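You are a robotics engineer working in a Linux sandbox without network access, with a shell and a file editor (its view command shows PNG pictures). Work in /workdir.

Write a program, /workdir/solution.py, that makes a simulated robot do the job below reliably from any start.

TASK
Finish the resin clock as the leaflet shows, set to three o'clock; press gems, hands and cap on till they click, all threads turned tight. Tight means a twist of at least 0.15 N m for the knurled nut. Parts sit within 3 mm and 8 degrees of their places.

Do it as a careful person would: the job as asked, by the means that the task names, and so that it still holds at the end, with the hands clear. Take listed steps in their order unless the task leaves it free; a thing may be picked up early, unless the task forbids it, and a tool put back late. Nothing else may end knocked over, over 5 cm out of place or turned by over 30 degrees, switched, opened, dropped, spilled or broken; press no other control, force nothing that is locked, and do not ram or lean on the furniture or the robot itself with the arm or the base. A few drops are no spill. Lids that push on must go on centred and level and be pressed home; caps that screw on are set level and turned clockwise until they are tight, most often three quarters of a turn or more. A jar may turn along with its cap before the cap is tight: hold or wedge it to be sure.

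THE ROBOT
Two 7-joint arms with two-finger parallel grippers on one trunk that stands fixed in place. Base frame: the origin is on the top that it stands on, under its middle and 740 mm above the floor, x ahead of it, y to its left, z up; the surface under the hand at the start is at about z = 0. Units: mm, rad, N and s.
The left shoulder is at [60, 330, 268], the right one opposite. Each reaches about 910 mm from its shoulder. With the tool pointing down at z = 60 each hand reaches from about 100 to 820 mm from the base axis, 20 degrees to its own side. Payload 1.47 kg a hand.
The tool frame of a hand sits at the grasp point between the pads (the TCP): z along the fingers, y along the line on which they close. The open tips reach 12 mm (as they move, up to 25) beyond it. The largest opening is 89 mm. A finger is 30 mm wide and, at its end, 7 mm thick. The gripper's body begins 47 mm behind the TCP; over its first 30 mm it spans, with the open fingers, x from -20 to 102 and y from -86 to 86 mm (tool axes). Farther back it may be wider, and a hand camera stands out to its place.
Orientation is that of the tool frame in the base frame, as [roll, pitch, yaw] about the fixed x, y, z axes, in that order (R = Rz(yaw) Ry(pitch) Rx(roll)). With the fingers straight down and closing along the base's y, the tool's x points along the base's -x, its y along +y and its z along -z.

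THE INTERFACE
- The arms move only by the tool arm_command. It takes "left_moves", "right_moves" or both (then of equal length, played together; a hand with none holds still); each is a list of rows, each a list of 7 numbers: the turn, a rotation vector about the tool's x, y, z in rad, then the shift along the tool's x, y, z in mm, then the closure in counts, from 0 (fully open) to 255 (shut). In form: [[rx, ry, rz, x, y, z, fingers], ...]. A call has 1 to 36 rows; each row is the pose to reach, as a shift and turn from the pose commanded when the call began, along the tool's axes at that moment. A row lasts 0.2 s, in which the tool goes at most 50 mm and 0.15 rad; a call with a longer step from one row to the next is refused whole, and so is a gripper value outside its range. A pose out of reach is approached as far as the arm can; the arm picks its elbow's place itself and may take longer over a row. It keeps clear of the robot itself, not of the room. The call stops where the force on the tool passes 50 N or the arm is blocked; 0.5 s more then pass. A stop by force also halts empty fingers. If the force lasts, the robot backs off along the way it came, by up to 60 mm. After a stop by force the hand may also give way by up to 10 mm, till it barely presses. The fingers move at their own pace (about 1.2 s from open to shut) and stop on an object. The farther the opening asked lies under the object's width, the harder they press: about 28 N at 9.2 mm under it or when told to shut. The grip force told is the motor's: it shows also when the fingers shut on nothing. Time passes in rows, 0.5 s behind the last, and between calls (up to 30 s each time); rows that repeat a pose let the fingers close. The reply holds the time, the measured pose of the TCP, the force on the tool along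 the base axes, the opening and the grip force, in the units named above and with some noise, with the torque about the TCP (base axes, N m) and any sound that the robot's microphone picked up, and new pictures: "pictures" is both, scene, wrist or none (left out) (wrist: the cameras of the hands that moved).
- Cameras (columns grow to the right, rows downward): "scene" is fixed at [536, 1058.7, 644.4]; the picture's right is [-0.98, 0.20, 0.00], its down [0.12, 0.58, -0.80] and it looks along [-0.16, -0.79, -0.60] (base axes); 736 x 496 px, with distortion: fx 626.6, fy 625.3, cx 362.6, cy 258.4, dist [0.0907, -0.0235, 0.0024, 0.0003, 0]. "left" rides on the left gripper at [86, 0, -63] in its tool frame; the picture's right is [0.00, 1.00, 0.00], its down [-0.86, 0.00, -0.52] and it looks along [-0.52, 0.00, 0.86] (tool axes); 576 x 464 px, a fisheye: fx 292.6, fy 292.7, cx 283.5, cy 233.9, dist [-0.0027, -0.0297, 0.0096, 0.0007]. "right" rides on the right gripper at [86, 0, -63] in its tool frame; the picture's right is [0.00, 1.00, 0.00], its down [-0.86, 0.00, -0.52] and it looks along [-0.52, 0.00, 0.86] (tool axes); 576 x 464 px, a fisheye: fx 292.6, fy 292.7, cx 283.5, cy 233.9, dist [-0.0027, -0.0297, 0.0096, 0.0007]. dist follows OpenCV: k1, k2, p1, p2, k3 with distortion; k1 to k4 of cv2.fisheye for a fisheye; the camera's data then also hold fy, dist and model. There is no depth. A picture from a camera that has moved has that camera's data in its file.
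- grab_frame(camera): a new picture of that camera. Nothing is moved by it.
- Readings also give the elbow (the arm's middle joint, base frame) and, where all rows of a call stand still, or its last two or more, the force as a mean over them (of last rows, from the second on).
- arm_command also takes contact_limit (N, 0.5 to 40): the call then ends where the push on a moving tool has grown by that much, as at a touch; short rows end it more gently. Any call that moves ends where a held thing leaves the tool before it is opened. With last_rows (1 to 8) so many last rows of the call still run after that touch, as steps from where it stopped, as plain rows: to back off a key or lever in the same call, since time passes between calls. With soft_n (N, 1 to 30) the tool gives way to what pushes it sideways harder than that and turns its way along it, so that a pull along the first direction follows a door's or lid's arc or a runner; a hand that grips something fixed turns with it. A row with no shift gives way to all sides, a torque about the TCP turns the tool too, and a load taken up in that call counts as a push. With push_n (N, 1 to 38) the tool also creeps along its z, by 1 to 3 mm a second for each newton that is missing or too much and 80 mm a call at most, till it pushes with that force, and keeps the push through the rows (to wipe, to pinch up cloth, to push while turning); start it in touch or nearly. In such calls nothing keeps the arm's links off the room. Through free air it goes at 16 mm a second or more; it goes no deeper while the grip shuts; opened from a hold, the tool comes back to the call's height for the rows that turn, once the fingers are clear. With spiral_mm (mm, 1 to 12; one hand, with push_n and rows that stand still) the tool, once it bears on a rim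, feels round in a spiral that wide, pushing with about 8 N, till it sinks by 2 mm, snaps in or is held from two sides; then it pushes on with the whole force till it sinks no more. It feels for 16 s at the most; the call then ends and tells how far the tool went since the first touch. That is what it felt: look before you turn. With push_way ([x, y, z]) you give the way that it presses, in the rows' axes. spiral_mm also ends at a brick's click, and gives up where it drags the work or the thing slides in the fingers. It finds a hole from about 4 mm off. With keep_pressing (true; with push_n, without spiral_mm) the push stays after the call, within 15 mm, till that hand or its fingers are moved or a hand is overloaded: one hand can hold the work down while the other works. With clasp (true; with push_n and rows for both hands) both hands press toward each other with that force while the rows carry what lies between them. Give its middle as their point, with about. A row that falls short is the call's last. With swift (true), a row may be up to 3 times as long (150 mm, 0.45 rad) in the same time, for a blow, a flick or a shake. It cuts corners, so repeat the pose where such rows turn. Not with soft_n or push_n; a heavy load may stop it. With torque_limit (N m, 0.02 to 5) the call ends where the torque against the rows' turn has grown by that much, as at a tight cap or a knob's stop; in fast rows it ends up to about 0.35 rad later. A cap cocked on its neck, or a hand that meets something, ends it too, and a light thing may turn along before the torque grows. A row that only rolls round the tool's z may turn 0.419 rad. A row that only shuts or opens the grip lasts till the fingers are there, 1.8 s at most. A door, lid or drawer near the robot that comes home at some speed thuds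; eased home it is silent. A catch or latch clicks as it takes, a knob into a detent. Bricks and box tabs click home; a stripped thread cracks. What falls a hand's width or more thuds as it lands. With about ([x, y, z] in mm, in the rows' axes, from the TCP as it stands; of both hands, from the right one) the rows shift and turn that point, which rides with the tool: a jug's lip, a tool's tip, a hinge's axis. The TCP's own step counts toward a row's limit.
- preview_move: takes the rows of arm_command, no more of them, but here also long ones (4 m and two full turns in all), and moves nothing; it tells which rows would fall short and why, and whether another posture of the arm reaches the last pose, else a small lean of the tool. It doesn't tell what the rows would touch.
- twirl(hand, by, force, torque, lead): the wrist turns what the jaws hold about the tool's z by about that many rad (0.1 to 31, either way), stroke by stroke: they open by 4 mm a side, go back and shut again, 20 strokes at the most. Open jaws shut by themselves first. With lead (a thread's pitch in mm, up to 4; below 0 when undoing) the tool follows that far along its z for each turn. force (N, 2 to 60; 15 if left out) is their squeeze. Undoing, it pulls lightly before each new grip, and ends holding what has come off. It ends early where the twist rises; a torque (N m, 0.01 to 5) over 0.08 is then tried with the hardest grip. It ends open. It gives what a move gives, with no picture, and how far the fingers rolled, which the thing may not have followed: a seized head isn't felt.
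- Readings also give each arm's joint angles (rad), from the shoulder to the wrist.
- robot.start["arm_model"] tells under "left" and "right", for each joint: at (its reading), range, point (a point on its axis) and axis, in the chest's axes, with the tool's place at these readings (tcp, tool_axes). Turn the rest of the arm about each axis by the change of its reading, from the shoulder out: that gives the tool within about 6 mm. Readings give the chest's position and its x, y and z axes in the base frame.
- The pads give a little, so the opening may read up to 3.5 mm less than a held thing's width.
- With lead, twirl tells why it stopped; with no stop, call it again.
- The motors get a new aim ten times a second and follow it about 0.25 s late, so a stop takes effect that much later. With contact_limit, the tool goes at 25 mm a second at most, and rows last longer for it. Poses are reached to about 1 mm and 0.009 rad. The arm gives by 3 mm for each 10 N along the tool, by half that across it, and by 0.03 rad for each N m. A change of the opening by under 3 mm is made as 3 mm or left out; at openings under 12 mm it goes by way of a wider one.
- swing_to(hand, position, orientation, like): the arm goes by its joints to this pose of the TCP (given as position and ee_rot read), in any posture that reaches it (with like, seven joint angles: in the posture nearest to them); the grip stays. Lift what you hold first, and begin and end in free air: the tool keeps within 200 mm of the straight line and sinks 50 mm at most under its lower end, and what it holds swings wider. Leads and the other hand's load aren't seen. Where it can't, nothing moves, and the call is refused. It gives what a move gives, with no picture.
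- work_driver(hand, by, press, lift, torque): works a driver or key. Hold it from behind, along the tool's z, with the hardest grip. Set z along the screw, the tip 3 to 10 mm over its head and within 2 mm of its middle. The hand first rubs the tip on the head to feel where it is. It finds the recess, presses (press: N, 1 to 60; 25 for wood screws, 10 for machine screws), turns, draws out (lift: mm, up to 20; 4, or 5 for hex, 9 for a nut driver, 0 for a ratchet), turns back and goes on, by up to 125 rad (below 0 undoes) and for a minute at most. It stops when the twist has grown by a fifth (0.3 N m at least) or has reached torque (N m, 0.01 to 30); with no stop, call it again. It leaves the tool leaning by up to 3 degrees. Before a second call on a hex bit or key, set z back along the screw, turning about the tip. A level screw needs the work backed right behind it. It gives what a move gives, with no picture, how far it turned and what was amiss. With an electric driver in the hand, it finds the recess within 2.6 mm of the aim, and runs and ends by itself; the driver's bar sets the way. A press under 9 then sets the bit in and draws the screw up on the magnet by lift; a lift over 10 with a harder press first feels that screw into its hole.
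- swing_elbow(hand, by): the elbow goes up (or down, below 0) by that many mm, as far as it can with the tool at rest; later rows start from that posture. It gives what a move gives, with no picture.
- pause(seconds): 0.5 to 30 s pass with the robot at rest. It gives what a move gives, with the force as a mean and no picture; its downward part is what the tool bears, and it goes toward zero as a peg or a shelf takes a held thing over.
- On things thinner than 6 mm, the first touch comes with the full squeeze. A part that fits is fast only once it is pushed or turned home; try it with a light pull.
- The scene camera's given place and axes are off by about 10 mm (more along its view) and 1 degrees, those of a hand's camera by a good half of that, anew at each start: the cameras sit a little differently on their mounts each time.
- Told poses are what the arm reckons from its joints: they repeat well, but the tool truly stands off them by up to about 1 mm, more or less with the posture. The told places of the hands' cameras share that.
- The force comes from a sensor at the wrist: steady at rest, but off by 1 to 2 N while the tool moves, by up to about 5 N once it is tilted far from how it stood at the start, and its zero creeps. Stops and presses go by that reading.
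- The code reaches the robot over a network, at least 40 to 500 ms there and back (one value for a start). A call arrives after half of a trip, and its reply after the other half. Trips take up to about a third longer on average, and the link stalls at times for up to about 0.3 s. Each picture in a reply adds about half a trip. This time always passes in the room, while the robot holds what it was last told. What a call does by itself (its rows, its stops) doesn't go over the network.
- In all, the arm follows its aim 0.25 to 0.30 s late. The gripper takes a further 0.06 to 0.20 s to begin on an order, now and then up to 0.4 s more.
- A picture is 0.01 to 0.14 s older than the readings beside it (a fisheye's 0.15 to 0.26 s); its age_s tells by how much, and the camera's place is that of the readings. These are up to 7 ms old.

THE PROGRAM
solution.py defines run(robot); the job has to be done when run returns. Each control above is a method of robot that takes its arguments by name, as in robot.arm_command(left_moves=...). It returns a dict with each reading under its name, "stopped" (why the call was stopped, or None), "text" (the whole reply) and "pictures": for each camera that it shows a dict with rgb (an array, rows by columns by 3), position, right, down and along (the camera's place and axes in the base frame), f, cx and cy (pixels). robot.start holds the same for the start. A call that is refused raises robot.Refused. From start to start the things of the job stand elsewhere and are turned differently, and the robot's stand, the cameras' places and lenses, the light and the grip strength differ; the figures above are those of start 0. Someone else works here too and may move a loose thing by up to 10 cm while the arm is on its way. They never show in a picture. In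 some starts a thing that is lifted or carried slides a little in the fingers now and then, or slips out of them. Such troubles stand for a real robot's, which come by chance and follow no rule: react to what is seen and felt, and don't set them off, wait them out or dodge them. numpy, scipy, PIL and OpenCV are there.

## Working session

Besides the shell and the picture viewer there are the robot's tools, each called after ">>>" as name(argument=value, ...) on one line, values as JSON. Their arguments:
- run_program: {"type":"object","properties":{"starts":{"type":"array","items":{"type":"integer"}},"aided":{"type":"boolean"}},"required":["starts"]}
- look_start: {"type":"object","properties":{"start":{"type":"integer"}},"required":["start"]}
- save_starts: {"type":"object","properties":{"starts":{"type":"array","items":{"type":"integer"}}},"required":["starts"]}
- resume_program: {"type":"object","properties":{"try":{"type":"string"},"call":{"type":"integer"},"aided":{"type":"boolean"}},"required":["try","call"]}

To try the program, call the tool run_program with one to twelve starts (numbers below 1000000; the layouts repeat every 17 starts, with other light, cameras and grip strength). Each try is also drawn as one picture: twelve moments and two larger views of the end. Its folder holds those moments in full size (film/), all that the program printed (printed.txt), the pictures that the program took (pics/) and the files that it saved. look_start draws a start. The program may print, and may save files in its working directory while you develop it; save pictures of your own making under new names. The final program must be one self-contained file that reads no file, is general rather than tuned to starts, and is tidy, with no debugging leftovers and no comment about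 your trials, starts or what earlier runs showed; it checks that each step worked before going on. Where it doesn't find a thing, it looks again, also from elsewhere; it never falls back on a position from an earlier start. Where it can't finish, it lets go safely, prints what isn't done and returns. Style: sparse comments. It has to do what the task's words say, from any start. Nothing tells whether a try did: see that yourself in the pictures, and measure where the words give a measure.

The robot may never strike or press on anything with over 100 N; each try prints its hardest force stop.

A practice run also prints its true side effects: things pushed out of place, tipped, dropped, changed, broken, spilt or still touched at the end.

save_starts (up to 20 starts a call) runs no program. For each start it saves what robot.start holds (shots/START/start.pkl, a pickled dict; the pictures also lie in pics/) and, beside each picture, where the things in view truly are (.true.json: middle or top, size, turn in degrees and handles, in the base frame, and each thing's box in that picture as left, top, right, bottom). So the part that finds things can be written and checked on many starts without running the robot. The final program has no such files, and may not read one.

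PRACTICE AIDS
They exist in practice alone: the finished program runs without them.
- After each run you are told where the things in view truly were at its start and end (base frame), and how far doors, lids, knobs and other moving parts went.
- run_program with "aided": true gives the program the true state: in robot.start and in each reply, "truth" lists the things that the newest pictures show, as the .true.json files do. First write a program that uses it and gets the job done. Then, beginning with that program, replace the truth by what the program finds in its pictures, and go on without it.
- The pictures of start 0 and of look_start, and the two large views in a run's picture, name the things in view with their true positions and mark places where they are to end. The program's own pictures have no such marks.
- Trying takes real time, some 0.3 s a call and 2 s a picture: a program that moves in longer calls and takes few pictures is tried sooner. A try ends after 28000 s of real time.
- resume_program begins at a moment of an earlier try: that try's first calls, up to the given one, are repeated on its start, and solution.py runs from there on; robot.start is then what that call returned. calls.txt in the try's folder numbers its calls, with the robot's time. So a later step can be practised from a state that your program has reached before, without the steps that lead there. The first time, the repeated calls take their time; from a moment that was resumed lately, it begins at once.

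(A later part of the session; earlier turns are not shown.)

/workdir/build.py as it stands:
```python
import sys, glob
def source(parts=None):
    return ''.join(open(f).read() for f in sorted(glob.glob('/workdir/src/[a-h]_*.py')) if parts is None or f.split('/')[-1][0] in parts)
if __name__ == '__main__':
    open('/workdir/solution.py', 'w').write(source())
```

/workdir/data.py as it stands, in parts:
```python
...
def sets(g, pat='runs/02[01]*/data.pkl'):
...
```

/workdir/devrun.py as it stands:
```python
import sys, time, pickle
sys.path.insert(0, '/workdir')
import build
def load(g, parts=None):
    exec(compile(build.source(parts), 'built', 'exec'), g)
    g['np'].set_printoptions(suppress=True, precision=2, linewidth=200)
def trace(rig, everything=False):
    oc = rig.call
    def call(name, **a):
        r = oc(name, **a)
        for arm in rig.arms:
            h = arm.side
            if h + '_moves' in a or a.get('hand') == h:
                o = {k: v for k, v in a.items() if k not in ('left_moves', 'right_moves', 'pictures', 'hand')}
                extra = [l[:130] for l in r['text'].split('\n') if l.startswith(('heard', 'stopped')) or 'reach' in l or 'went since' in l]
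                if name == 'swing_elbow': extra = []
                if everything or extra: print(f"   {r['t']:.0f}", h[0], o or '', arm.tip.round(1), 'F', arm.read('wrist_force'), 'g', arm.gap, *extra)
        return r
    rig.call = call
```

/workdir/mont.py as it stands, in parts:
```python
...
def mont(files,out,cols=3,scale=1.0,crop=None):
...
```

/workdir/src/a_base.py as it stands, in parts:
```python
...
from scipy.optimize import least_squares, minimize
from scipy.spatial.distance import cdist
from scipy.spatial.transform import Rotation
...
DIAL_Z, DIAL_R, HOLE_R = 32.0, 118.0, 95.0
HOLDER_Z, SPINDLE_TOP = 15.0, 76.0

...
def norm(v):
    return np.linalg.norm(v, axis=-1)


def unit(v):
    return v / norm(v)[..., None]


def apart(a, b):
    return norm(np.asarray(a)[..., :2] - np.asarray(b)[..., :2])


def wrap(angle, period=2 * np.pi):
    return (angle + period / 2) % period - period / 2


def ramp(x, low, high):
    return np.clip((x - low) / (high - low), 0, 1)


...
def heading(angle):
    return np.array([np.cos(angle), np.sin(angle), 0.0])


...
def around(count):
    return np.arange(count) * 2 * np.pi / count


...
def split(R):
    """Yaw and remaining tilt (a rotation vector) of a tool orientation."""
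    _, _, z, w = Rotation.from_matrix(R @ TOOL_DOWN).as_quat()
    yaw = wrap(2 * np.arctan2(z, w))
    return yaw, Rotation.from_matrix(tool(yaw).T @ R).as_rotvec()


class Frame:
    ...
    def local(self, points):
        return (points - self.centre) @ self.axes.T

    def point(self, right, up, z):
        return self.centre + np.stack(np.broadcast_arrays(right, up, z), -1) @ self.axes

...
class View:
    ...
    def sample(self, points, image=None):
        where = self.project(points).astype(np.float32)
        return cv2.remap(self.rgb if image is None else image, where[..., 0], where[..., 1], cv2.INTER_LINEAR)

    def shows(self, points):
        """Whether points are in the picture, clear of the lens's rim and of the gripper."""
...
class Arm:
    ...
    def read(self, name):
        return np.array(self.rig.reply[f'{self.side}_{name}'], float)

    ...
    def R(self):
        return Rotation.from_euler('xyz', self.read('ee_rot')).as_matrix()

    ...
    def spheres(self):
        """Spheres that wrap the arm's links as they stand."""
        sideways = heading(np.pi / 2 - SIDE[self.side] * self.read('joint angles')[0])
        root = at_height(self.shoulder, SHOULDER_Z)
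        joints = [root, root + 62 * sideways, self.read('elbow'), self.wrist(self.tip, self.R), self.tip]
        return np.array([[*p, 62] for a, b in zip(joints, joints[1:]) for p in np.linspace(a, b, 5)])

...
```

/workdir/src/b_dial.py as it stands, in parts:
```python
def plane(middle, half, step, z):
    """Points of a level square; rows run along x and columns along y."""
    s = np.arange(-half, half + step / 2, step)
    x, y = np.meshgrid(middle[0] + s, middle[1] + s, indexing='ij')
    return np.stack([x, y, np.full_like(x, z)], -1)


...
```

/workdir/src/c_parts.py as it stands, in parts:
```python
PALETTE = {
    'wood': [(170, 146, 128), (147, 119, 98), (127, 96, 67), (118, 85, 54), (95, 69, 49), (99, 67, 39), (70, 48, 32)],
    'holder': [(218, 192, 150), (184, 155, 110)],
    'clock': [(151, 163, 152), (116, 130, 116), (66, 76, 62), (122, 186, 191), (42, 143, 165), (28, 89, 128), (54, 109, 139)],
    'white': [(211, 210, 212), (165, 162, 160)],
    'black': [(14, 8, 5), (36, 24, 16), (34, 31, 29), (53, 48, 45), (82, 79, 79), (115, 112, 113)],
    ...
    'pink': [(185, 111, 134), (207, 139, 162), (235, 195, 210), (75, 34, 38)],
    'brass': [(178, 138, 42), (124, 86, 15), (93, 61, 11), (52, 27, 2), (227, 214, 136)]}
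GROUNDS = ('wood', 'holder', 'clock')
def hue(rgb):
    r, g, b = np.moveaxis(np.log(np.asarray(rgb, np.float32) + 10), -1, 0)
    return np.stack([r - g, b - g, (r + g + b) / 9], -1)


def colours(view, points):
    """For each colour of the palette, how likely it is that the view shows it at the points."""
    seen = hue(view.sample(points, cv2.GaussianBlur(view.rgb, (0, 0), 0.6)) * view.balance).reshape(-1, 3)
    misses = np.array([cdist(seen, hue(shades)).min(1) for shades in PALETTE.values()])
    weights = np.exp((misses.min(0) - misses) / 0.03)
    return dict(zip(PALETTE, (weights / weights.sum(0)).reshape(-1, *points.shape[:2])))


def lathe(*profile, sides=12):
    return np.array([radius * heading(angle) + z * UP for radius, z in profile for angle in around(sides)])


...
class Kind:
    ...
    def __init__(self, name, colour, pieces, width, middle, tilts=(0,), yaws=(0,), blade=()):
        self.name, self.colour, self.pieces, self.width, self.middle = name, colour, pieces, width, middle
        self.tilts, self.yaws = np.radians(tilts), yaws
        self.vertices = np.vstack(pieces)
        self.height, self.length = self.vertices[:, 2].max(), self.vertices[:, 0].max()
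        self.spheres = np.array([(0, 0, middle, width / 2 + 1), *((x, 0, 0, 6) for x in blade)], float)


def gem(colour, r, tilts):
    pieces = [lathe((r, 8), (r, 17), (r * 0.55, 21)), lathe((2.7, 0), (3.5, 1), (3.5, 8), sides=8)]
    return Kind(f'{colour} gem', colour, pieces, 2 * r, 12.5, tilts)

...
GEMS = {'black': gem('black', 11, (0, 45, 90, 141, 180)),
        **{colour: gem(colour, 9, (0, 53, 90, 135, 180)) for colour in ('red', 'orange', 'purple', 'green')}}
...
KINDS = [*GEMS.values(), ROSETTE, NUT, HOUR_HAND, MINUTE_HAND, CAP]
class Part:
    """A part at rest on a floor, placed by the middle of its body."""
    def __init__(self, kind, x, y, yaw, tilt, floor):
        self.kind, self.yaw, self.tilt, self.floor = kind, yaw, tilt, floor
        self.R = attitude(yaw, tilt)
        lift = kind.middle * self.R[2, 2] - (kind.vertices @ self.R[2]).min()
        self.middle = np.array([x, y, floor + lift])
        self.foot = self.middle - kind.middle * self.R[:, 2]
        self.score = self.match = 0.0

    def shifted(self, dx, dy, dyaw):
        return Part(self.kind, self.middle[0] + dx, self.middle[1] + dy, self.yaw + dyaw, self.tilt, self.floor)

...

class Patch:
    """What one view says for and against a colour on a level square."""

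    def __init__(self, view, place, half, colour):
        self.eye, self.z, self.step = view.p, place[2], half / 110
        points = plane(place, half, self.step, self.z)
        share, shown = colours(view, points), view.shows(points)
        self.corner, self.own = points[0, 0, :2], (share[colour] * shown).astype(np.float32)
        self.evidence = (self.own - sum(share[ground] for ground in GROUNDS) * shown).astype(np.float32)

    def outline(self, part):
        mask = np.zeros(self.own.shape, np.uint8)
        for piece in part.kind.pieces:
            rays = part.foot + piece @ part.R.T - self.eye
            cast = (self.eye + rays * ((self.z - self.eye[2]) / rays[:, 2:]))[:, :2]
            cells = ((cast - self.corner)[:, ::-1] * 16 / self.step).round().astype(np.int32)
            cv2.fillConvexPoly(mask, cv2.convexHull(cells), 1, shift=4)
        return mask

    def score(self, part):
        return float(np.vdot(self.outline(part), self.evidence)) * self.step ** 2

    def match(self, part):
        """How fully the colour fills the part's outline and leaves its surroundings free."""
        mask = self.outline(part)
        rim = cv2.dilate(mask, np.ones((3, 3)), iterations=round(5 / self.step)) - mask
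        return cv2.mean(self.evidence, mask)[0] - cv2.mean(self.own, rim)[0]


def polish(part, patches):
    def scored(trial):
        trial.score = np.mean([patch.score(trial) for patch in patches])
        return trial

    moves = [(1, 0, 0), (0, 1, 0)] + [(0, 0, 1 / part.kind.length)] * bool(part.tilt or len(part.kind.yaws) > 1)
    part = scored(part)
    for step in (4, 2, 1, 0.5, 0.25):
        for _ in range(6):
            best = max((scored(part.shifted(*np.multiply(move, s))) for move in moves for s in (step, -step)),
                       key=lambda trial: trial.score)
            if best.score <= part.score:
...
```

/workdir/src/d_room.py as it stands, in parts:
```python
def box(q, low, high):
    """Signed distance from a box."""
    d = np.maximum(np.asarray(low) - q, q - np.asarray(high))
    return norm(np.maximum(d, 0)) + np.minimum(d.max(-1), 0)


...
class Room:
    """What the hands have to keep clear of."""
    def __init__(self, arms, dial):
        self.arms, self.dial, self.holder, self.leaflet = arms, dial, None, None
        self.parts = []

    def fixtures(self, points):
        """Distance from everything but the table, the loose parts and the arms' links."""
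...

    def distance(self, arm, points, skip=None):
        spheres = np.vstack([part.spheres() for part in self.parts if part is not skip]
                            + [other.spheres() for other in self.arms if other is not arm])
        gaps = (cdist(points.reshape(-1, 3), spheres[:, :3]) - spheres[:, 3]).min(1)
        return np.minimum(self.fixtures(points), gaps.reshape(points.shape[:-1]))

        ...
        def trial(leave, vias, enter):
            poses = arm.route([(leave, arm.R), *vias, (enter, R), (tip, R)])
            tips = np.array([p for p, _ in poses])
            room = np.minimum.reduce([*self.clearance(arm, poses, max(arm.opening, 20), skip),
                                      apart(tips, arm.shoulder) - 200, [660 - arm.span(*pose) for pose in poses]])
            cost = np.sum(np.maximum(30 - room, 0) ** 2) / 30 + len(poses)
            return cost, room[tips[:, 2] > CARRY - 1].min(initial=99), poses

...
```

View /workdir/v/ev.png

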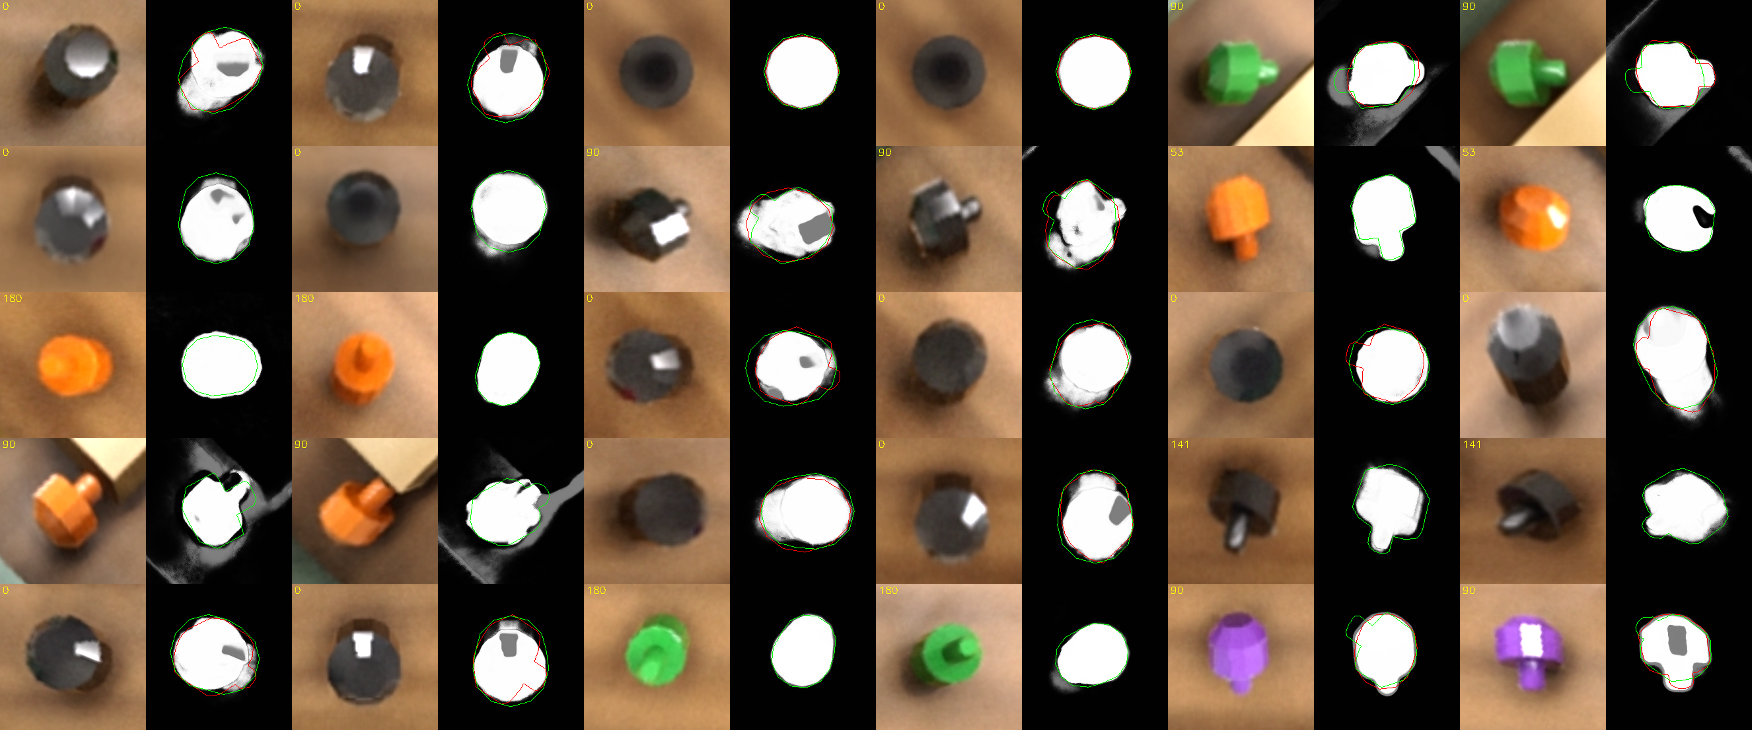

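```bash
cd /workdir; cat > t3.py <<'E'
import devrun, glob, dev, pickle, mont, data, time, sys
devrun.load(globals(),'abcde')
CASES=[]
for D in data.sets(globals()):
    for t,vs in D['near'].values():
        if t['tilt'] or t['name']=='black gem': CASES.append((t,vs))
class Patch2(Patch):
    def __init__(self, view, place, half, colour):
        self.eye, self.z, self.step = view.p, place[2], half / 80
        points = plane(place, half, self.step, self.z)
        share, shown = colours(view, points), view.shows(points)
        self.corner, self.own = points[0, 0, :2], (share[colour] * shown).astype(np.float32)
        ground=sum(share[g] for g in GROUNDS)
        h=hue(view.sample(points)*view.balance)
        bg=np.median(h[ground>.5],0)
        m=np.maximum(ramp(norm((h-bg)*[1,1,W]),0,D0),share['white']).astype(np.float32)
        e=m-cv2.GaussianBlur(m,(0,0),SG/self.step)
        own=self.own
        if colour=='black':
            own=own*(1-AMB*ramp(h[...,0]-h[...,1],.2,.4)); ground=ground*(1-AMB*ramp(bg[2]-h[...,2],.1,.25))
        self.evidence=((own-ground+K*e)*shown).astype(np.float32)
def identify2(views, place, kind):
    patches=[Patch2(v,place,24,kind.colour) for v in views]; fits=[]
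    for tilt in kind.tilts:
        yaws=around(8) if np.sin(tilt)>.01 else [0]
        fits.append(max((polish(Part(kind,*place[:2],y,tilt,0),patches) for y in yaws),key=lambda p:p.score))
    return fits
def go(tag):
    out=[];up=[]
    for t,vs in CASES:
        fs=identify2(vs,np.array(t['centre']),GEMS[t['name'].split()[0]])
        ok=[abs(np.degrees(f.tilt)-t['tilt'])<9 for f in fs]
        mg=max(f.score for f,o in zip(fs,ok) if o)-max(f.score for f,o in zip(fs,ok) if not o)
        (out if t['tilt'] else up).append(round(mg))
    print(tag,out,np.sort(up).tolist(),flush=True)
if __name__=='__main__':
  for W,D0,SG,K,AMB in ((1,.4,1.5,0,0),(1,.4,1.5,0,1),(1,.4,1.5,4,0),(1,.4,1.5,4,1),(1,.3,1.,8,1)):
    go((W,D0,SG,K,AMB))
E
time python3 t3.py
```

```text
(1, 0.4, 1.5, 0, 0) [8, -3, 11, 12, 2, 16, 14, 15] [-53, -49, -48, -43, -41, -32, -30, -29, -28, -28, -27, -26, -25, -24, -21, -19, -18, -18, -18, -13, -13, -3, 3]
(1, 0.4, 1.5, 0, 1) [8, 11, 11, 12, 2, 10, 14, 15] [-42, -39, -39, -36, -35, -30, -29, -27, -26, -26, -25, -23, -21, -20, -17, -17, -16, -15, -14, -13, -12, -3, -1]
(1, 0.4, 1.5, 4, 0) [22, 2, 25, 22, 2, 27, 26, 28] [-55, -51, -51, -47, -38, -35, -30, -28, -26, -26, -25, -24, -21, -18, -18, -18, -16, -12, -11, -11, -6, 3, 6]
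(1, 0.4, 1.5, 4, 1) [22, 19, 25, 22, 2, 21, 26, 28] [-44, -44, -41, -40, -34, -30, -30, -28, -26, -23, -23, -21, -20, -19, -17, -17, -15, -13, -5, -4, -3, 0, 3]
(1, 0.3, 1.0, 8, 1) [23, 26, 29, 10, 2, 27, 28, 21] [-35, -34, -34, -29, -27, -24, -23, -21, -20, -19, -17, -16, -11, -11, -11, -9, -9, 0, 4, 6, 7, 12, 13]
real	0m32.646s
user	0m32.795s
sys	0m0.160s
```

```bash
cd /workdir; cat > t4.py <<'E'
from t3 import *
import t3
t3.W,t3.D0,t3.SG,t3.K,t3.AMB=1,.3,1.,8,1
ims=[]
for t,vs in CASES:
    if t['name']!='black gem': continue
    c=np.array(t['centre']); fs=identify2(vs,c,GEMS['black']); p=[f for f in fs if abs(np.degrees(f.tilt)-t['tilt'])<9][0]
    for v in vs:
        if not t['tilt'] and (v.p[2]-c[2])/norm(v.p-c)>.82: continue
        P=Patch2(v,c,20,'black'); im=v.sample(plane(c,20,P.step/2,c[2]))[...,::-1]*(v.balance[::-1]); im=(255*(im/200).clip(0,1)**.6).astype(np.uint8).copy()
        cv2.drawContours(im,[x*2 for x in cv2.findContours(P.outline(p),0,1)[0]],-1,(0,255,0),1); ims.append(im)
mont.mont(ims[:18],'v/ev.png',6,0.9); print(len(ims))
E
python3 t4.py
```

```text
8
```

View /workdir/v/ev.png

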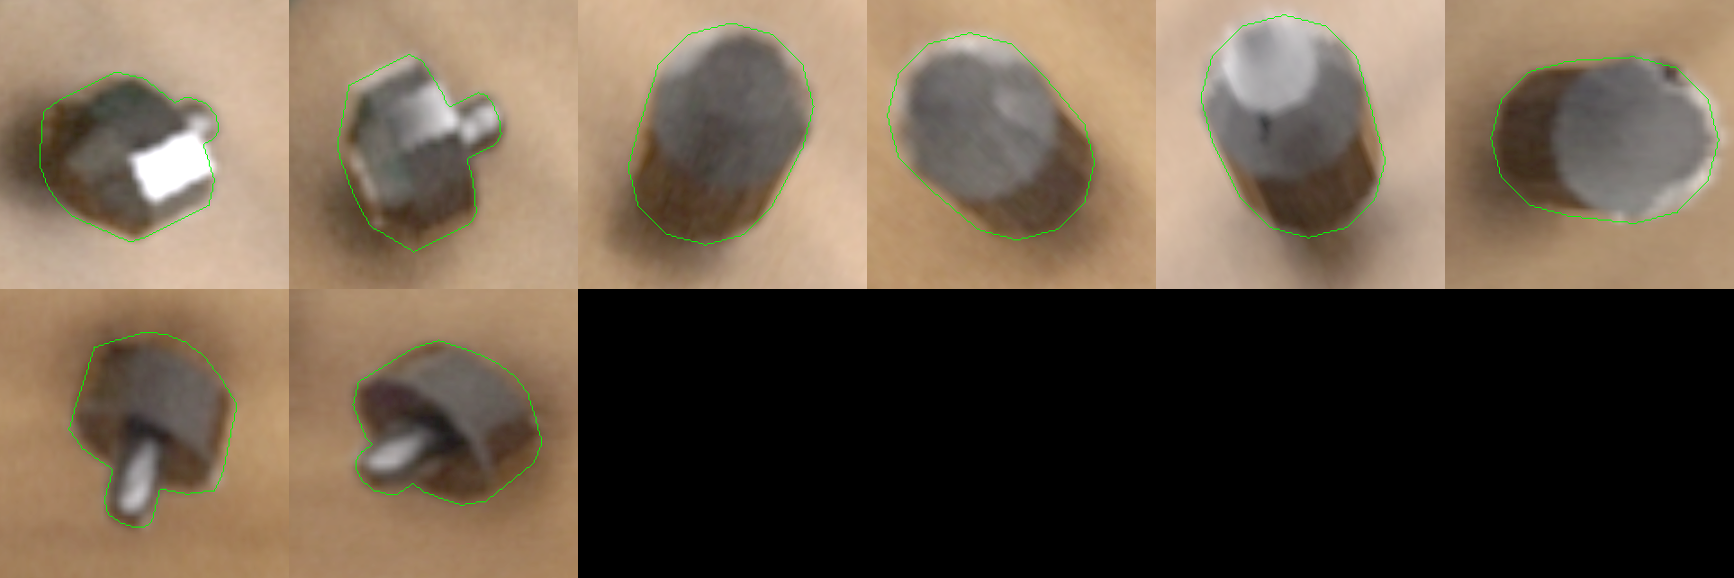

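```bash
cd /workdir; cat > t4.py <<'E'
from t3 import *
import t3
t3.CASES[:]=[c for c in CASES if c[0]['name']=='black gem']
def mk(r0,r1,r2,z2,rp):
    k=gem('black',11,(0,45,90,141,180)); k.pieces=[lathe((r0,8.3),(r1,17),(r2,z2)),lathe((rp-.8,0),(rp,1),(rp,8),sides=8)]; return k
for P in ((1,.3,1.,8,1),(1,.4,1.5,3,1),(1,.4,1.5,0,1),(1,.4,1.5,3,0)):
  t3.W,t3.D0,t3.SG,t3.K,t3.AMB=P
  for sh in ((10,10,5.5,20.5,3.2),(9,10.5,5.5,20.5,3.2),(8,10.5,5.5,20,3.2)):
    GEMS['black']=mk(*sh); go((P,sh))
E
time python3 t4.py
```

```text
((1, 0.3, 1.0, 8, 1), (10, 10, 5.5, 20.5, 3.2)) [16, 38] [-31, -22, -6, 2, 6, 10, 11, 13, 13, 13, 13, 13, 15, 17, 20, 20, 21, 21, 24, 25, 25, 39, 44]
((1, 0.3, 1.0, 8, 1), (9, 10.5, 5.5, 20.5, 3.2)) [19, 26] [-10, -8, -3, -1, -1, 2, 5, 8, 9, 12, 12, 19, 21, 22, 23, 23, 23, 24, 30, 37, 41, 50, 67]
((1, 0.3, 1.0, 8, 1), (8, 10.5, 5.5, 20, 3.2)) [7, 17] [-9, 1, 7, 8, 11, 11, 12, 18, 19, 23, 24, 27, 35, 37, 37, 38, 38, 45, 52, 60, 61, 66, 77]
((1, 0.4, 1.5, 3, 1), (10, 10, 5.5, 20.5, 3.2)) [13, 28] [-17, -9, -8, -3, -1, 4, 4, 7, 8, 8, 9, 9, 10, 10, 11, 12, 15, 16, 16, 17, 24, 33, 34]
((1, 0.4, 1.5, 3, 1), (9, 10.5, 5.5, 20.5, 3.2)) [14, 20] [-12, -11, -11, -10, -8, -7, -2, -1, 1, 2, 2, 4, 9, 9, 12, 12, 13, 13, 14, 16, 30, 40, 47]
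((1, 0.4, 1.5, 3, 1), (8, 10.5, 5.5, 20, 3.2)) [10, 13] [-11, -7, -6, -5, -4, -3, -3, 5, 9, 9, 11, 15, 19, 20, 20, 22, 24, 28, 36, 41, 42, 48, 56]
((1, 0.4, 1.5, 0, 1), (10, 10, 5.5, 20.5, 3.2)) [10, 17] [-10, -9, -7, -6, -4, -2, 2, 3, 3, 4, 4, 5, 5, 6, 7, 8, 10, 10, 13, 13, 17, 24, 26]
((1, 0.4, 1.5, 0, 1), (9, 10.5, 5.5, 20.5, 3.2)) [11, 13] [-13, -13, -13, -9, -6, -6, -4, -3, -1, -1, 0, 2, 3, 4, 5, 7, 8, 10, 10, 10, 19, 34, 35]
((1, 0.4, 1.5, 0, 1), (8, 10.5, 5.5, 20, 3.2)) [5, 8] [-11, -11, -10, -8, -5, -3, 0, 1, 2, 4, 5, 5, 8, 8, 13, 16, 16, 17, 21, 23, 28, 40, 41]
((1, 0.4, 1.5, 3, 0), (10, 10, 5.5, 20.5, 3.2)) [3, 32] [-22, -17, -14, -3, 1, 6, 6, 7, 10, 10, 12, 12, 14, 14, 14, 16, 18, 20, 20, 21, 23, 31, 37]
((1, 0.4, 1.5, 3, 0), (9, 10.5, 5.5, 20.5, 3.2)) [3, 21] [-20, -12, -11, -8, -8, -3, -2, -1, 1, 4, 6, 6, 9, 10, 10, 18, 19, 20, 20, 23, 30, 36, 52]
((1, 0.4, 1.5, 3, 0), (8, 10.5, 5.5, 20, 3.2)) [-6, 7] [-18, -12, -11, -10, -8, -7, -3, 2, 3, 3, 6, 9, 12, 16, 17, 20, 29, 29, 37, 39, 45, 52, 57]
real	1m5.280s
user	1m5.476s
sys	0m0.208s
```

```bash
cd /workdir; cat > t4.py <<'E'
from t3 import *
import t3
from scipy.spatial import ConvexHull
t3.CASES[:]=[c for c in CASES if c[0]['name']=='black gem']
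k=GEMS['black']; k.hulls=[ConvexHull(p) for p in k.pieces]
class Patch3(Patch):
    def __init__(self, view, place, half, colour):
        self.eye, self.z, self.step = view.p, place[2], half / 80
        points = plane(place, half, self.step, self.z)
        share, shown = colours(view, points), view.shows(points)
        self.corner, self.own = points[0, 0, :2], (share[colour] * shown).astype(np.float32)
        ground=sum(share[g] for g in GROUNDS)
        h=hue(view.sample(points,cv2.GaussianBlur(view.rgb,(0,0),.6))*view.balance); bg=np.median(h[ground>.5],0)
        N=ramp(h[...,0]-h[...,1],N1,N0)*(share['black']+share['white'])
        dark=ramp(bg[2]-h[...,2],0.03,.2)
        self.evidence=(2*N-1).astype(np.float32); self.low=(A*dark*(1-N)-B*N-C*(1-dark)).astype(np.float32)
    def paint(self, part):
        mask = np.zeros(self.own.shape, np.uint8)
        sight=unit(self.eye-part.middle)
        for hull in part.kind.hulls[::1 if sight@part.R[:,2]<0 else -1]:
            rays = part.foot + hull.points @ part.R.T - self.eye
            cast = (self.eye + rays * ((self.z - self.eye[2]) / rays[:, 2:]))[:, :2]
            cells = ((cast - self.corner)[:, ::-1] * 16 / self.step).round().astype(np.int32)
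            cv2.fillConvexPoly(mask, cv2.convexHull(cells), 1, shift=4)
            n=hull.equations[:,:3]@part.R.T; f=n@sight
            cv2.fillPoly(mask, cells[hull.simplices[(f>0)&((2*f*n[:,2]-sight[2]>SKY)|(f>FACE))]], 2, shift=4)
        return mask
    def score(self, part):
        m=self.paint(part)
        return float(np.vdot(m==2,self.evidence)+np.vdot(m==1,self.low))*self.step**2
t3.Patch2=Patch3
for P in ((.4,.2,.5,.5,.3,.1,2),(.4,.2,.5,0,.3,.1,2),(.45,.25,.5,.5,.3,0,2),(.4,.2,.5,.5,.3,0.2,.8),(.4,.2,.3,.5,.1,-.1,.7)):
    N1,N0,A,B,C,SKY,FACE=P; go(P)
E
time python3 t4.py
```

```text
(0.4, 0.2, 0.5, 0.5, 0.3, 0.1, 2) [31, 40] [-7, 3, 6, 19, 23, 25, 27, 36, 43, 46, 46, 49, 49, 50, 53, 55, 57, 63, 67, 69, 71, 71, 72]
(0.4, 0.2, 0.5, 0, 0.3, 0.1, 2) [43, 59] [-14, -5, -3, 10, 11, 14, 15, 31, 32, 32, 33, 36, 38, 41, 42, 43, 43, 45, 45, 48, 48, 57, 60]
(0.45, 0.25, 0.5, 0.5, 0.3, 0, 2) [44, 32] [3, 4, 8, 23, 29, 32, 39, 39, 43, 44, 45, 49, 54, 58, 58, 59, 61, 61, 64, 66, 70, 78, 82]
(0.4, 0.2, 0.5, 0.5, 0.3, 0.2, 0.8) [28, 25] [-77, -76, 5, 6, 6, 14, 24, 25, 31, 32, 37, 38, 38, 42, 43, 43, 44, 45, 46, 53, 57, 60, 64]
(0.4, 0.2, 0.3, 0.5, 0.1, -0.1, 0.7) [54, 46] [-22, -12, -10, -4, -1, 3, 4, 6, 8, 8, 10, 17, 24, 28, 30, 31, 33, 33, 41, 44, 44, 50, 65]
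real	0m45.333s
user	0m45.532s
sys	0m0.172s
```

```bash
cd /workdir; python3 - <<'E'
s=open('src/c_parts.py').read()
s=s.replace("(52, 27, 2), (227, 214, 136)]}","(52, 27, 2), (227, 214, 136), (255, 250, 180)]}")
a=s.index('def colours'); b=s.index('def lathe')
s=s[:a]+'''def hues(view, points):
    return hue(view.sample(points, cv2.GaussianBlur(view.rgb, (0, 0), 0.6)) * view.balance)


def colours(view, points):
    """For each colour of the palette, how likely it is that the view shows it at the points."""
    seen = hues(view, points).reshape(-1, 3)
    misses = np.array([cdist(seen, hue(shades)).min(1) for shades in PALETTE.values()], np.float32)
    weights = np.exp((misses.min(0) - misses) / 0.03)
    return dict(zip(PALETTE, (weights / weights.sum(0)).reshape(-1, *points.shape[:2])))


'''+s[b:]
s=s.replace('''        self.name, self.colour, self.pieces, self.width, self.middle = name, colour, pieces, width, middle
        self.tilts, self.yaws = np.radians(tilts), yaws
''','''        self.name, self.colour, self.width, self.middle = name, colour, width, middle
        self.hulls, self.tilts, self.yaws = [ConvexHull(piece) for piece in pieces], np.radians(tilts), yaws
''')
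a=s.index('class Patch')
s=s[:a]+'''class Patch:
    """What one view says for and against a colour on a level square."""

    def __init__(self, view, place, half, colour):
        self.eye, self.z, self.step = view.p, place[2], 0.2 + half / 200
        points = plane(place, half, self.step, self.z)
        self.corner = points[0, 0, :2]
        share, seen, shown = colours(view, points), hues(view, points), view.shows(points)
        paper = cv2.morphologyEx(share['white'], cv2.MORPH_OPEN, np.ones((round(13 / self.step),) * 2))
        ground, glint = sum(share[name] for name in GROUNDS) + 0.5 * paper, share['white'] - paper
        change = seen - np.median(seen[ground >= np.median(ground)], 0)
        own = share[colour]
        if colour == 'black':
            own = own * ramp(seen[..., 0] - seen[..., 1], 0.45, 0.25)
            evidence = 2 * own + glint * 1.5 - 1
        else:
            unlike = np.maximum(ramp(norm(change), 0, 0.4), glint)
            evidence = own - ground + 4 * (unlike - cv2.GaussianBlur(unlike, (0, 0), 1.5 / self.step))
        dark = ramp(-change[..., 2], 0.03, 0.2)
        mirror = 0.5 * dark * (1 - own) - 0.5 * (own + glint) - 0.3 * (1 - dark)
        self.own, self.glint, self.evidence, self.mirror = (np.float32(a * shown) for a in (own, glint, evidence, mirror))

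    def outline(self, part):
        """2 where the part shows its own colour, 1 where the facets of a black gem mirror the table."""
        mask = np.zeros(self.own.shape, np.uint8)
        sight = unit(self.eye - part.middle)
        glossy = part.kind is GEMS['black']
        for hull in part.kind.hulls[::1 if sight @ part.R[:, 2] < 0 else -1]:
            rays = part.foot + hull.points @ part.R.T - self.eye
            cast = (self.eye + rays * ((self.z - self.eye[2]) / rays[:, 2:]))[:, :2]
            cells = ((cast - self.corner)[:, ::-1] * 16 / self.step).round().astype(np.int32)
            cv2.fillConvexPoly(mask, cv2.convexHull(cells), 1 if glossy else 2, shift=4)
            if glossy:
                normals = hull.equations[:, :3] @ part.R.T
                facing = normals @ sight
                cv2.fillPoly(mask, cells[hull.simplices[(facing > 0) & (2 * facing * normals[:, 2] > sight[2])]], 2, shift=4)
        return mask

    def score(self, part):
        mask = self.outline(part)
        return float(self.evidence[mask == 2].sum() + self.mirror[mask == 1].sum()) * self.step ** 2

    def match(self, part):
        """How fully the colour fills the part's outline and leaves its surroundings free."""
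        mask = self.outline(part)
        rim = (cv2.dilate(mask, np.ones((3, 3)), iterations=round(4 / self.step)) > 0) & (mask == 0)
        return cv2.mean(self.own + self.glint, np.uint8(mask == 2))[0] - cv2.mean(self.own, np.uint8(rim))[0]


def polish(part, patches, steps):
    def scored(trial):
        trial.score = np.mean([patch.score(trial) for patch in patches])
        return trial

    moves = [(1, 0, 0), (0, 1, 0)] + [(0, 0, 1 / part.kind.length)] * (len(part.kind.facings(part.tilt)) > 1)
    part = scored(part)
    for step in steps:
        for _ in range(6):
            best = max((scored(part.shifted(*np.multiply(move, s))) for move in moves for s in (step, -step)),
                       key=lambda trial: trial.score)
            if best.score <= part.score:
                break
            part = best
    return part


def identify(views, place, kinds, floors):
    """The part of one of the kinds (all of a colour) that best explains what the views show near a place."""
    fits = []
    for kind in kinds:
        patches = [Patch(view, place, 16 + 1.1 * kind.length, kind.colour) for view in views]
        for tilt, floor in itertools.product(kind.tilts, floors):
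            trials = [polish(Part(kind, *(place - x * np.cos(tilt) * heading(yaw))[:2], yaw, tilt, floor), patches,
                             () if x or len(kind.spheres) > 1 else (3,))
                      for yaw in kind.facings(tilt) for x in kind.spheres[:, 0]]
            trials.sort(key=lambda trial: -trial.score)
            part = max((polish(trial, patches, (3, 1.5, 0.7, 0.3)) for trial in trials[:3]), key=lambda trial: trial.score)
            part.match = np.mean([patch.match(part) for patch in patches])
            fits.append(part)
    best, *others = sorted(fits, key=lambda part: -part.score)
    best.margin = (best.score - others[0].score) * len(views) if others else np.inf
    return best
'''
s=s.replace('''        self.spheres = np.array([(0, 0, middle, width / 2 + 1), *((x, 0, 0, 6) for x in blade)], float)
''','''        self.spheres = np.array([(0, 0, middle, width / 2 + 1), *((x, 0, 0, 6) for x in blade)], float)

    def facings(self, tilt):
        """The yaws to try at a tilt."""
        return self.yaws if len(self.yaws) > 1 or np.sin(tilt) < 0.01 else around(8)
''').replace("self.score = self.match = 0.0","self.score = self.match = self.margin = 0.0")
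open('src/c_parts.py','w').write(s)

s=open('src/a_base.py').read()
s=s.replace("from scipy.spatial.distance","from scipy.spatial import ConvexHull\nfrom scipy.spatial.distance")
open('src/a_base.py','w').write(s)

s=open('src/d_room.py').read()
s=s.replace('''    def distance(self, arm''','''    def floor(self, points):
        """The height of what a part at these places would rest on."""
        on_holder = box(self.holder.local(points)[..., :2], [-95, -70], [95, 70]) < 0 if self.holder else False
        return np.select([apart(points, self.dial.centre) < DIAL_R,
                          box(self.dial.local(points)[..., :2], [-125, -125], [125, 125]) < 0, on_holder],
                         [DIAL_Z, PLATE_Z, HOLDER_Z], 0.0)

    def find_furniture(self, views):
        """Measures the gem holder and the lower edge of the leaflet."""
        def board(right, up):
            outside = np.maximum(np.abs(right) - 95, np.abs(up) - 70)
            return np.where(outside < 0, 1.0, -1.0 * (outside < 20))

        def edge(right, up):
            return np.where((np.abs(right) < 210) & (up > 0), 1.0, -0.7) * (np.abs(up) < 14) * (np.abs(right) < 240)

        def paper(view, points):
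            share = colours(view, points)
            return share['white'] + 0.5 * share['holder']

        yaws = self.dial.yaw + np.radians(np.arange(-30, 31))
        self.holder = match(views, plane(self.dial.point(-260, -20, 0), 240, 2.0, HOLDER_Z),
                            lambda view, points: colours(view, points)['holder'], board, 150, yaws) or self.holder
        self.leaflet = match(views, plane(self.dial.point(0, 180, 0), 330, 2.0, 0), paper, edge, 244, yaws[10:-10]) or self.leaflet

    def spot(self, views, middle, half):
        """The loose parts that the views show within a square."""
        points = plane(middle, half, 2.5, 0)
        points[..., 2] = self.floor(points) + 9
        right, up, _ = np.moveaxis(self.dial.local(points), -1, 0)
        free = (self.fixtures(points) > 2) & (np.abs(right) < 690) & (up > -420) & (np.hypot(right - 33, up - 47) > 20)
        free &= np.all([cdist(points.reshape(-1, 3)[:, :2], part.spheres()[:, :2]).min(1).reshape(free.shape)
                        > part.kind.width / 2 + 8 for part in self.mounted], 0)
        weights = np.array([view.shows(points) * free * ((view.p[2] - points[..., 2]) / norm(points - view.p) ** 2) ** 2
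                            for view in views]) * 1e5
        shares = [colours(view, points) for view in views]
        peaks = []
        for colour in {kind.colour for kind in KINDS}:
            votes = weights * [cv2.blur(share[colour], (4, 4)) for share in shares]
            support = votes.sum(0) / (weights.sum(0) + 0.1)
            for i, j in np.argwhere((support > 0.3) & (support == ndimage.maximum_filter(support, 7))):
                peaks.append((support[i, j], colour, points[i, j], np.argsort(-votes[:, i, j])[:max(np.count_nonzero(weights[:, i, j]), 1)]))
        parts = []
        for _, colour, place, order in sorted(peaks, key=lambda peak: -peak[0]):
            if not any(np.any(apart(part.spheres(), place) < part.spheres()[:, 3] + 4) for part in parts):
                floors = set(self.floor(place + 6 * np.array([heading(angle) for angle in around(4)])))
                if HOLDER_Z in floors:
                    floors.add(HOLDER_Z - 9)
                part = identify([views[i] for i in order[:4]], place, [kind for kind in KINDS if kind.colour == colour], floors)
                if part.match > 0.35 and all(apart(part.middle, other.middle) > 10 for other in parts):
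                    parts.append(part)
        return parts

    def distance(self, arm''')
s=s.replace("        self.parts = []\n","        self.parts, self.mounted = [], []\n")
open('src/d_room.py','w').write(s)
s=open('src/a_base.py').read()
s=s.replace("HOLDER_Z, SPINDLE_TOP = 15.0, 76.0","PLATE_Z, HOLDER_Z, SPINDLE_TOP = 20.0, 15.0, 76.0")
open('src/a_base.py','w').write(s)
E
cat > t1.py <<'E'
import devrun, glob, dev, pickle, mont, data, time
devrun.load(globals(),'abcde')
T=pickle.load(open('truth.pkl','rb')); ims=[]
def centre(p): return p.foot+p.R@[{'hour hand':24,'minute hand':36}.get(p.kind.name,0),0,p.kind.height/2]
for D in data.sets(globals()):
    room=Room([],D['dial']); t0=time.time(); room.find_furniture(D['views']); t1=time.time()
    parts=room.spot(D['views'],D['dial'].point(0,-60,0),560)
    L=lambda f:f and (room.dial.local(f.centre)[:2].round(),round(np.degrees(wrap(f.yaw-room.dial.yaw))))
    print(D['name'],'holder',L(room.holder),'leaflet',L(room.leaflet),len(parts),f'{t1-t0:.0f}s {time.time()-t1:.0f}s','min match %.2f'%min(p.match for p in parts))
    left=list(parts)
    for t in T[int(D['name'].split('start')[1])]:
        p=min(parts,key=lambda p:apart(centre(p),t['centre'])); e=apart(centre(p),t['centre'])
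        if e<8 and p in left: left.remove(p)
        if e>3.5 or p.kind.name not in t['name'] or abs(np.degrees(p.tilt)-t['tilt'])>9: print('   ',t['name'],t['tilt'],t['centre'],'->',p.kind.name,round(np.degrees(p.tilt)),f'e {e:.1f} m {p.match:.2f} mg {p.margin:.0f}')
    for p in left: print('    extra',p.kind.name,round(np.degrees(p.tilt)),room.dial.local(p.middle).round(),f'm {p.match:.2f} s {p.score:.0f}')
    P=room.dial.point(*np.meshgrid(np.arange(-560,560,2.),np.arange(330,-380,-2.)),9)
    W=np.array([v.shows(P)*((v.p[2])/norm(P-v.p)**2)**6 for v in D['views']]); im=(sum(w[...,None]*v.sample(P)*v.balance for w,v in zip(W,D['views']))/(W.sum(0)[...,None]+1e-30)).clip(0,255).astype(np.uint8)[...,::-1].copy()
    px=lambda p:tuple(int(x) for x in ((room.dial.local(p)[0]+560)/2,(330-room.dial.local(p)[1])/2))
    for p in parts: cv2.circle(im,px(p.middle),9,(0,255,255))
    if room.holder: cv2.polylines(im,[np.array([px(room.holder.point(a,b,0)) for a,b in((-95,-70),(95,-70),(95,70),(-95,70))])],True,(0,0,255))
    if room.leaflet: cv2.line(im,px(room.leaflet.point(-210,0,0)),px(room.leaflet.point(210,0,0)),(0,0,255))
    ims.append(im)
mont.mont(ims,'v/sv.png',3)
E
python3 t1.py
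```

```text
020_start16 holder (array([-260.,  -20.]), 0) leaflet (array([  4., 174.]), 6) 17 3s 34s min match 0.49
    black gem 0 [219.0, 54.0, 11.0] -> black gem 45 e 3.1 m 0.84 mg 3
    black gem 0 [466.0, -92.0, 11.0] -> black gem 45 e 2.1 m 0.86 mg 8
    black gem 0 [131.0, -67.0, 11.0] -> black gem 90 e 0.4 m 0.84 mg 151
    extra cap 0 [202. -68.   6.] m 0.74 s 228
021_start0 holder (array([-260.,  -20.]), 0) leaflet (array([ 65., 194.]), -2) 17 3s 49s min match 0.38
    pink rosette 0 [119.0, 124.0, 4.0] -> rosette 0 e 6.9 m 0.48 mg inf
    black gem 0 [750.0, 211.0, 11.0] -> black gem 90 e 0.9 m 0.80 mg 123
    orange gem 0 [741.0, 281.0, 11.0] -> orange gem 135 e 1.8 m 0.72 mg 5
    black gem 0 [651.0, 558.0, 11.0] -> black gem 90 e 1.9 m 0.84 mg 22
    black gem 0 [548.0, 110.0, 11.0] -> black gem 90 e 5.3 m 0.73 mg 24
    knurled nut 0 [356.0, -21.0, 5.0] -> nut 0 e 7.8 m 0.67 mg 467
    minute hand 0 [189.0, -88.0, 5.0] -> black gem 141 e 31.5 m 0.38 mg 42
    extra black gem 141 [383.  56.  10.] m 0.38 s -63
    extra cap 0 [265. -20.   6.] m 0.42 s 65
021_start11 holder (array([-260.,  -20.]), 0) leaflet (array([-106.,  208.]), 2) 17 4s 52s min match 0.55
    black gem 0 [462.0, 134.0, 11.0] -> black gem 90 e 0.8 m 0.86 mg 12
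    black gem 0 [470.0, 207.0, 11.0] -> black gem 90 e 0.9 m 0.83 mg 9
    extra cap 0 [175.  74.   6.] m 0.55 s 147
021_start13 holder (array([-260.,  -20.]), 0) leaflet (array([-21., 173.]), -9) 18 3s 46s min match 0.41
    black gem 0 [253.0, 391.0, 11.0] -> black gem 90 e 0.7 m 0.86 mg 24
    black gem 0 [602.0, 549.0, 11.0] -> black gem 90 e 1.0 m 0.72 mg 123
    extra cap 90 [ 209. -232.    7.] m 0.63 s 157
    extra hour hand 0 [122. 155.   4.] m 0.41 s 152
021_start4 holder (array([-260.,  -20.]), 0) leaflet (array([-59., 205.]), -1) 21 4s 63s min match 0.41
    extra cap 0 [331. -59.   6.] m 0.58 s 150
    extra minute hand 0 [675.  22.   4.] m 0.54 s 553
    extra black gem 141 [-530.  159.   10.] m 0.52 s 30
    extra hour hand 0 [706.   2.   4.] m 0.55 s 507
    extra hour hand 0 [129.  88.  24.] m 0.41 s -47
021_start5 holder (array([-246.,  -28.]), 2) leaflet (array([ 12., 200.]), -2) 17 3s 52s min match 0.39
    black gem 141 [404.0, 204.0, 12.0] -> black gem 45 e 1.5 m 0.69 mg 68
    hour hand 0 [468.0, -497.0, 5.0] -> black gem 90 e 23.4 m 0.39 mg 59
    minute hand 0 [334.0, -475.0, 5.0] -> black gem 45 e 34.3 m 0.50 mg 4
    extra black gem 90 [349. 102.  11.] m 0.39 s -17
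    extra black gem 45 [290.   5.  11.] m 0.50 s 10
    extra cap 0 [  85. -219.    6.] m 0.57 s 156
021_start6 holder (array([-260.,  -20.]), 0) leaflet (array([ 28., 176.]), -2) 18 3s 43s min match 0.36
    extra cap 0 [ 348. -131.    6.] m 0.62 s 173
    extra black gem 141 [86. 51. 42.] m 0.36 s -143
```

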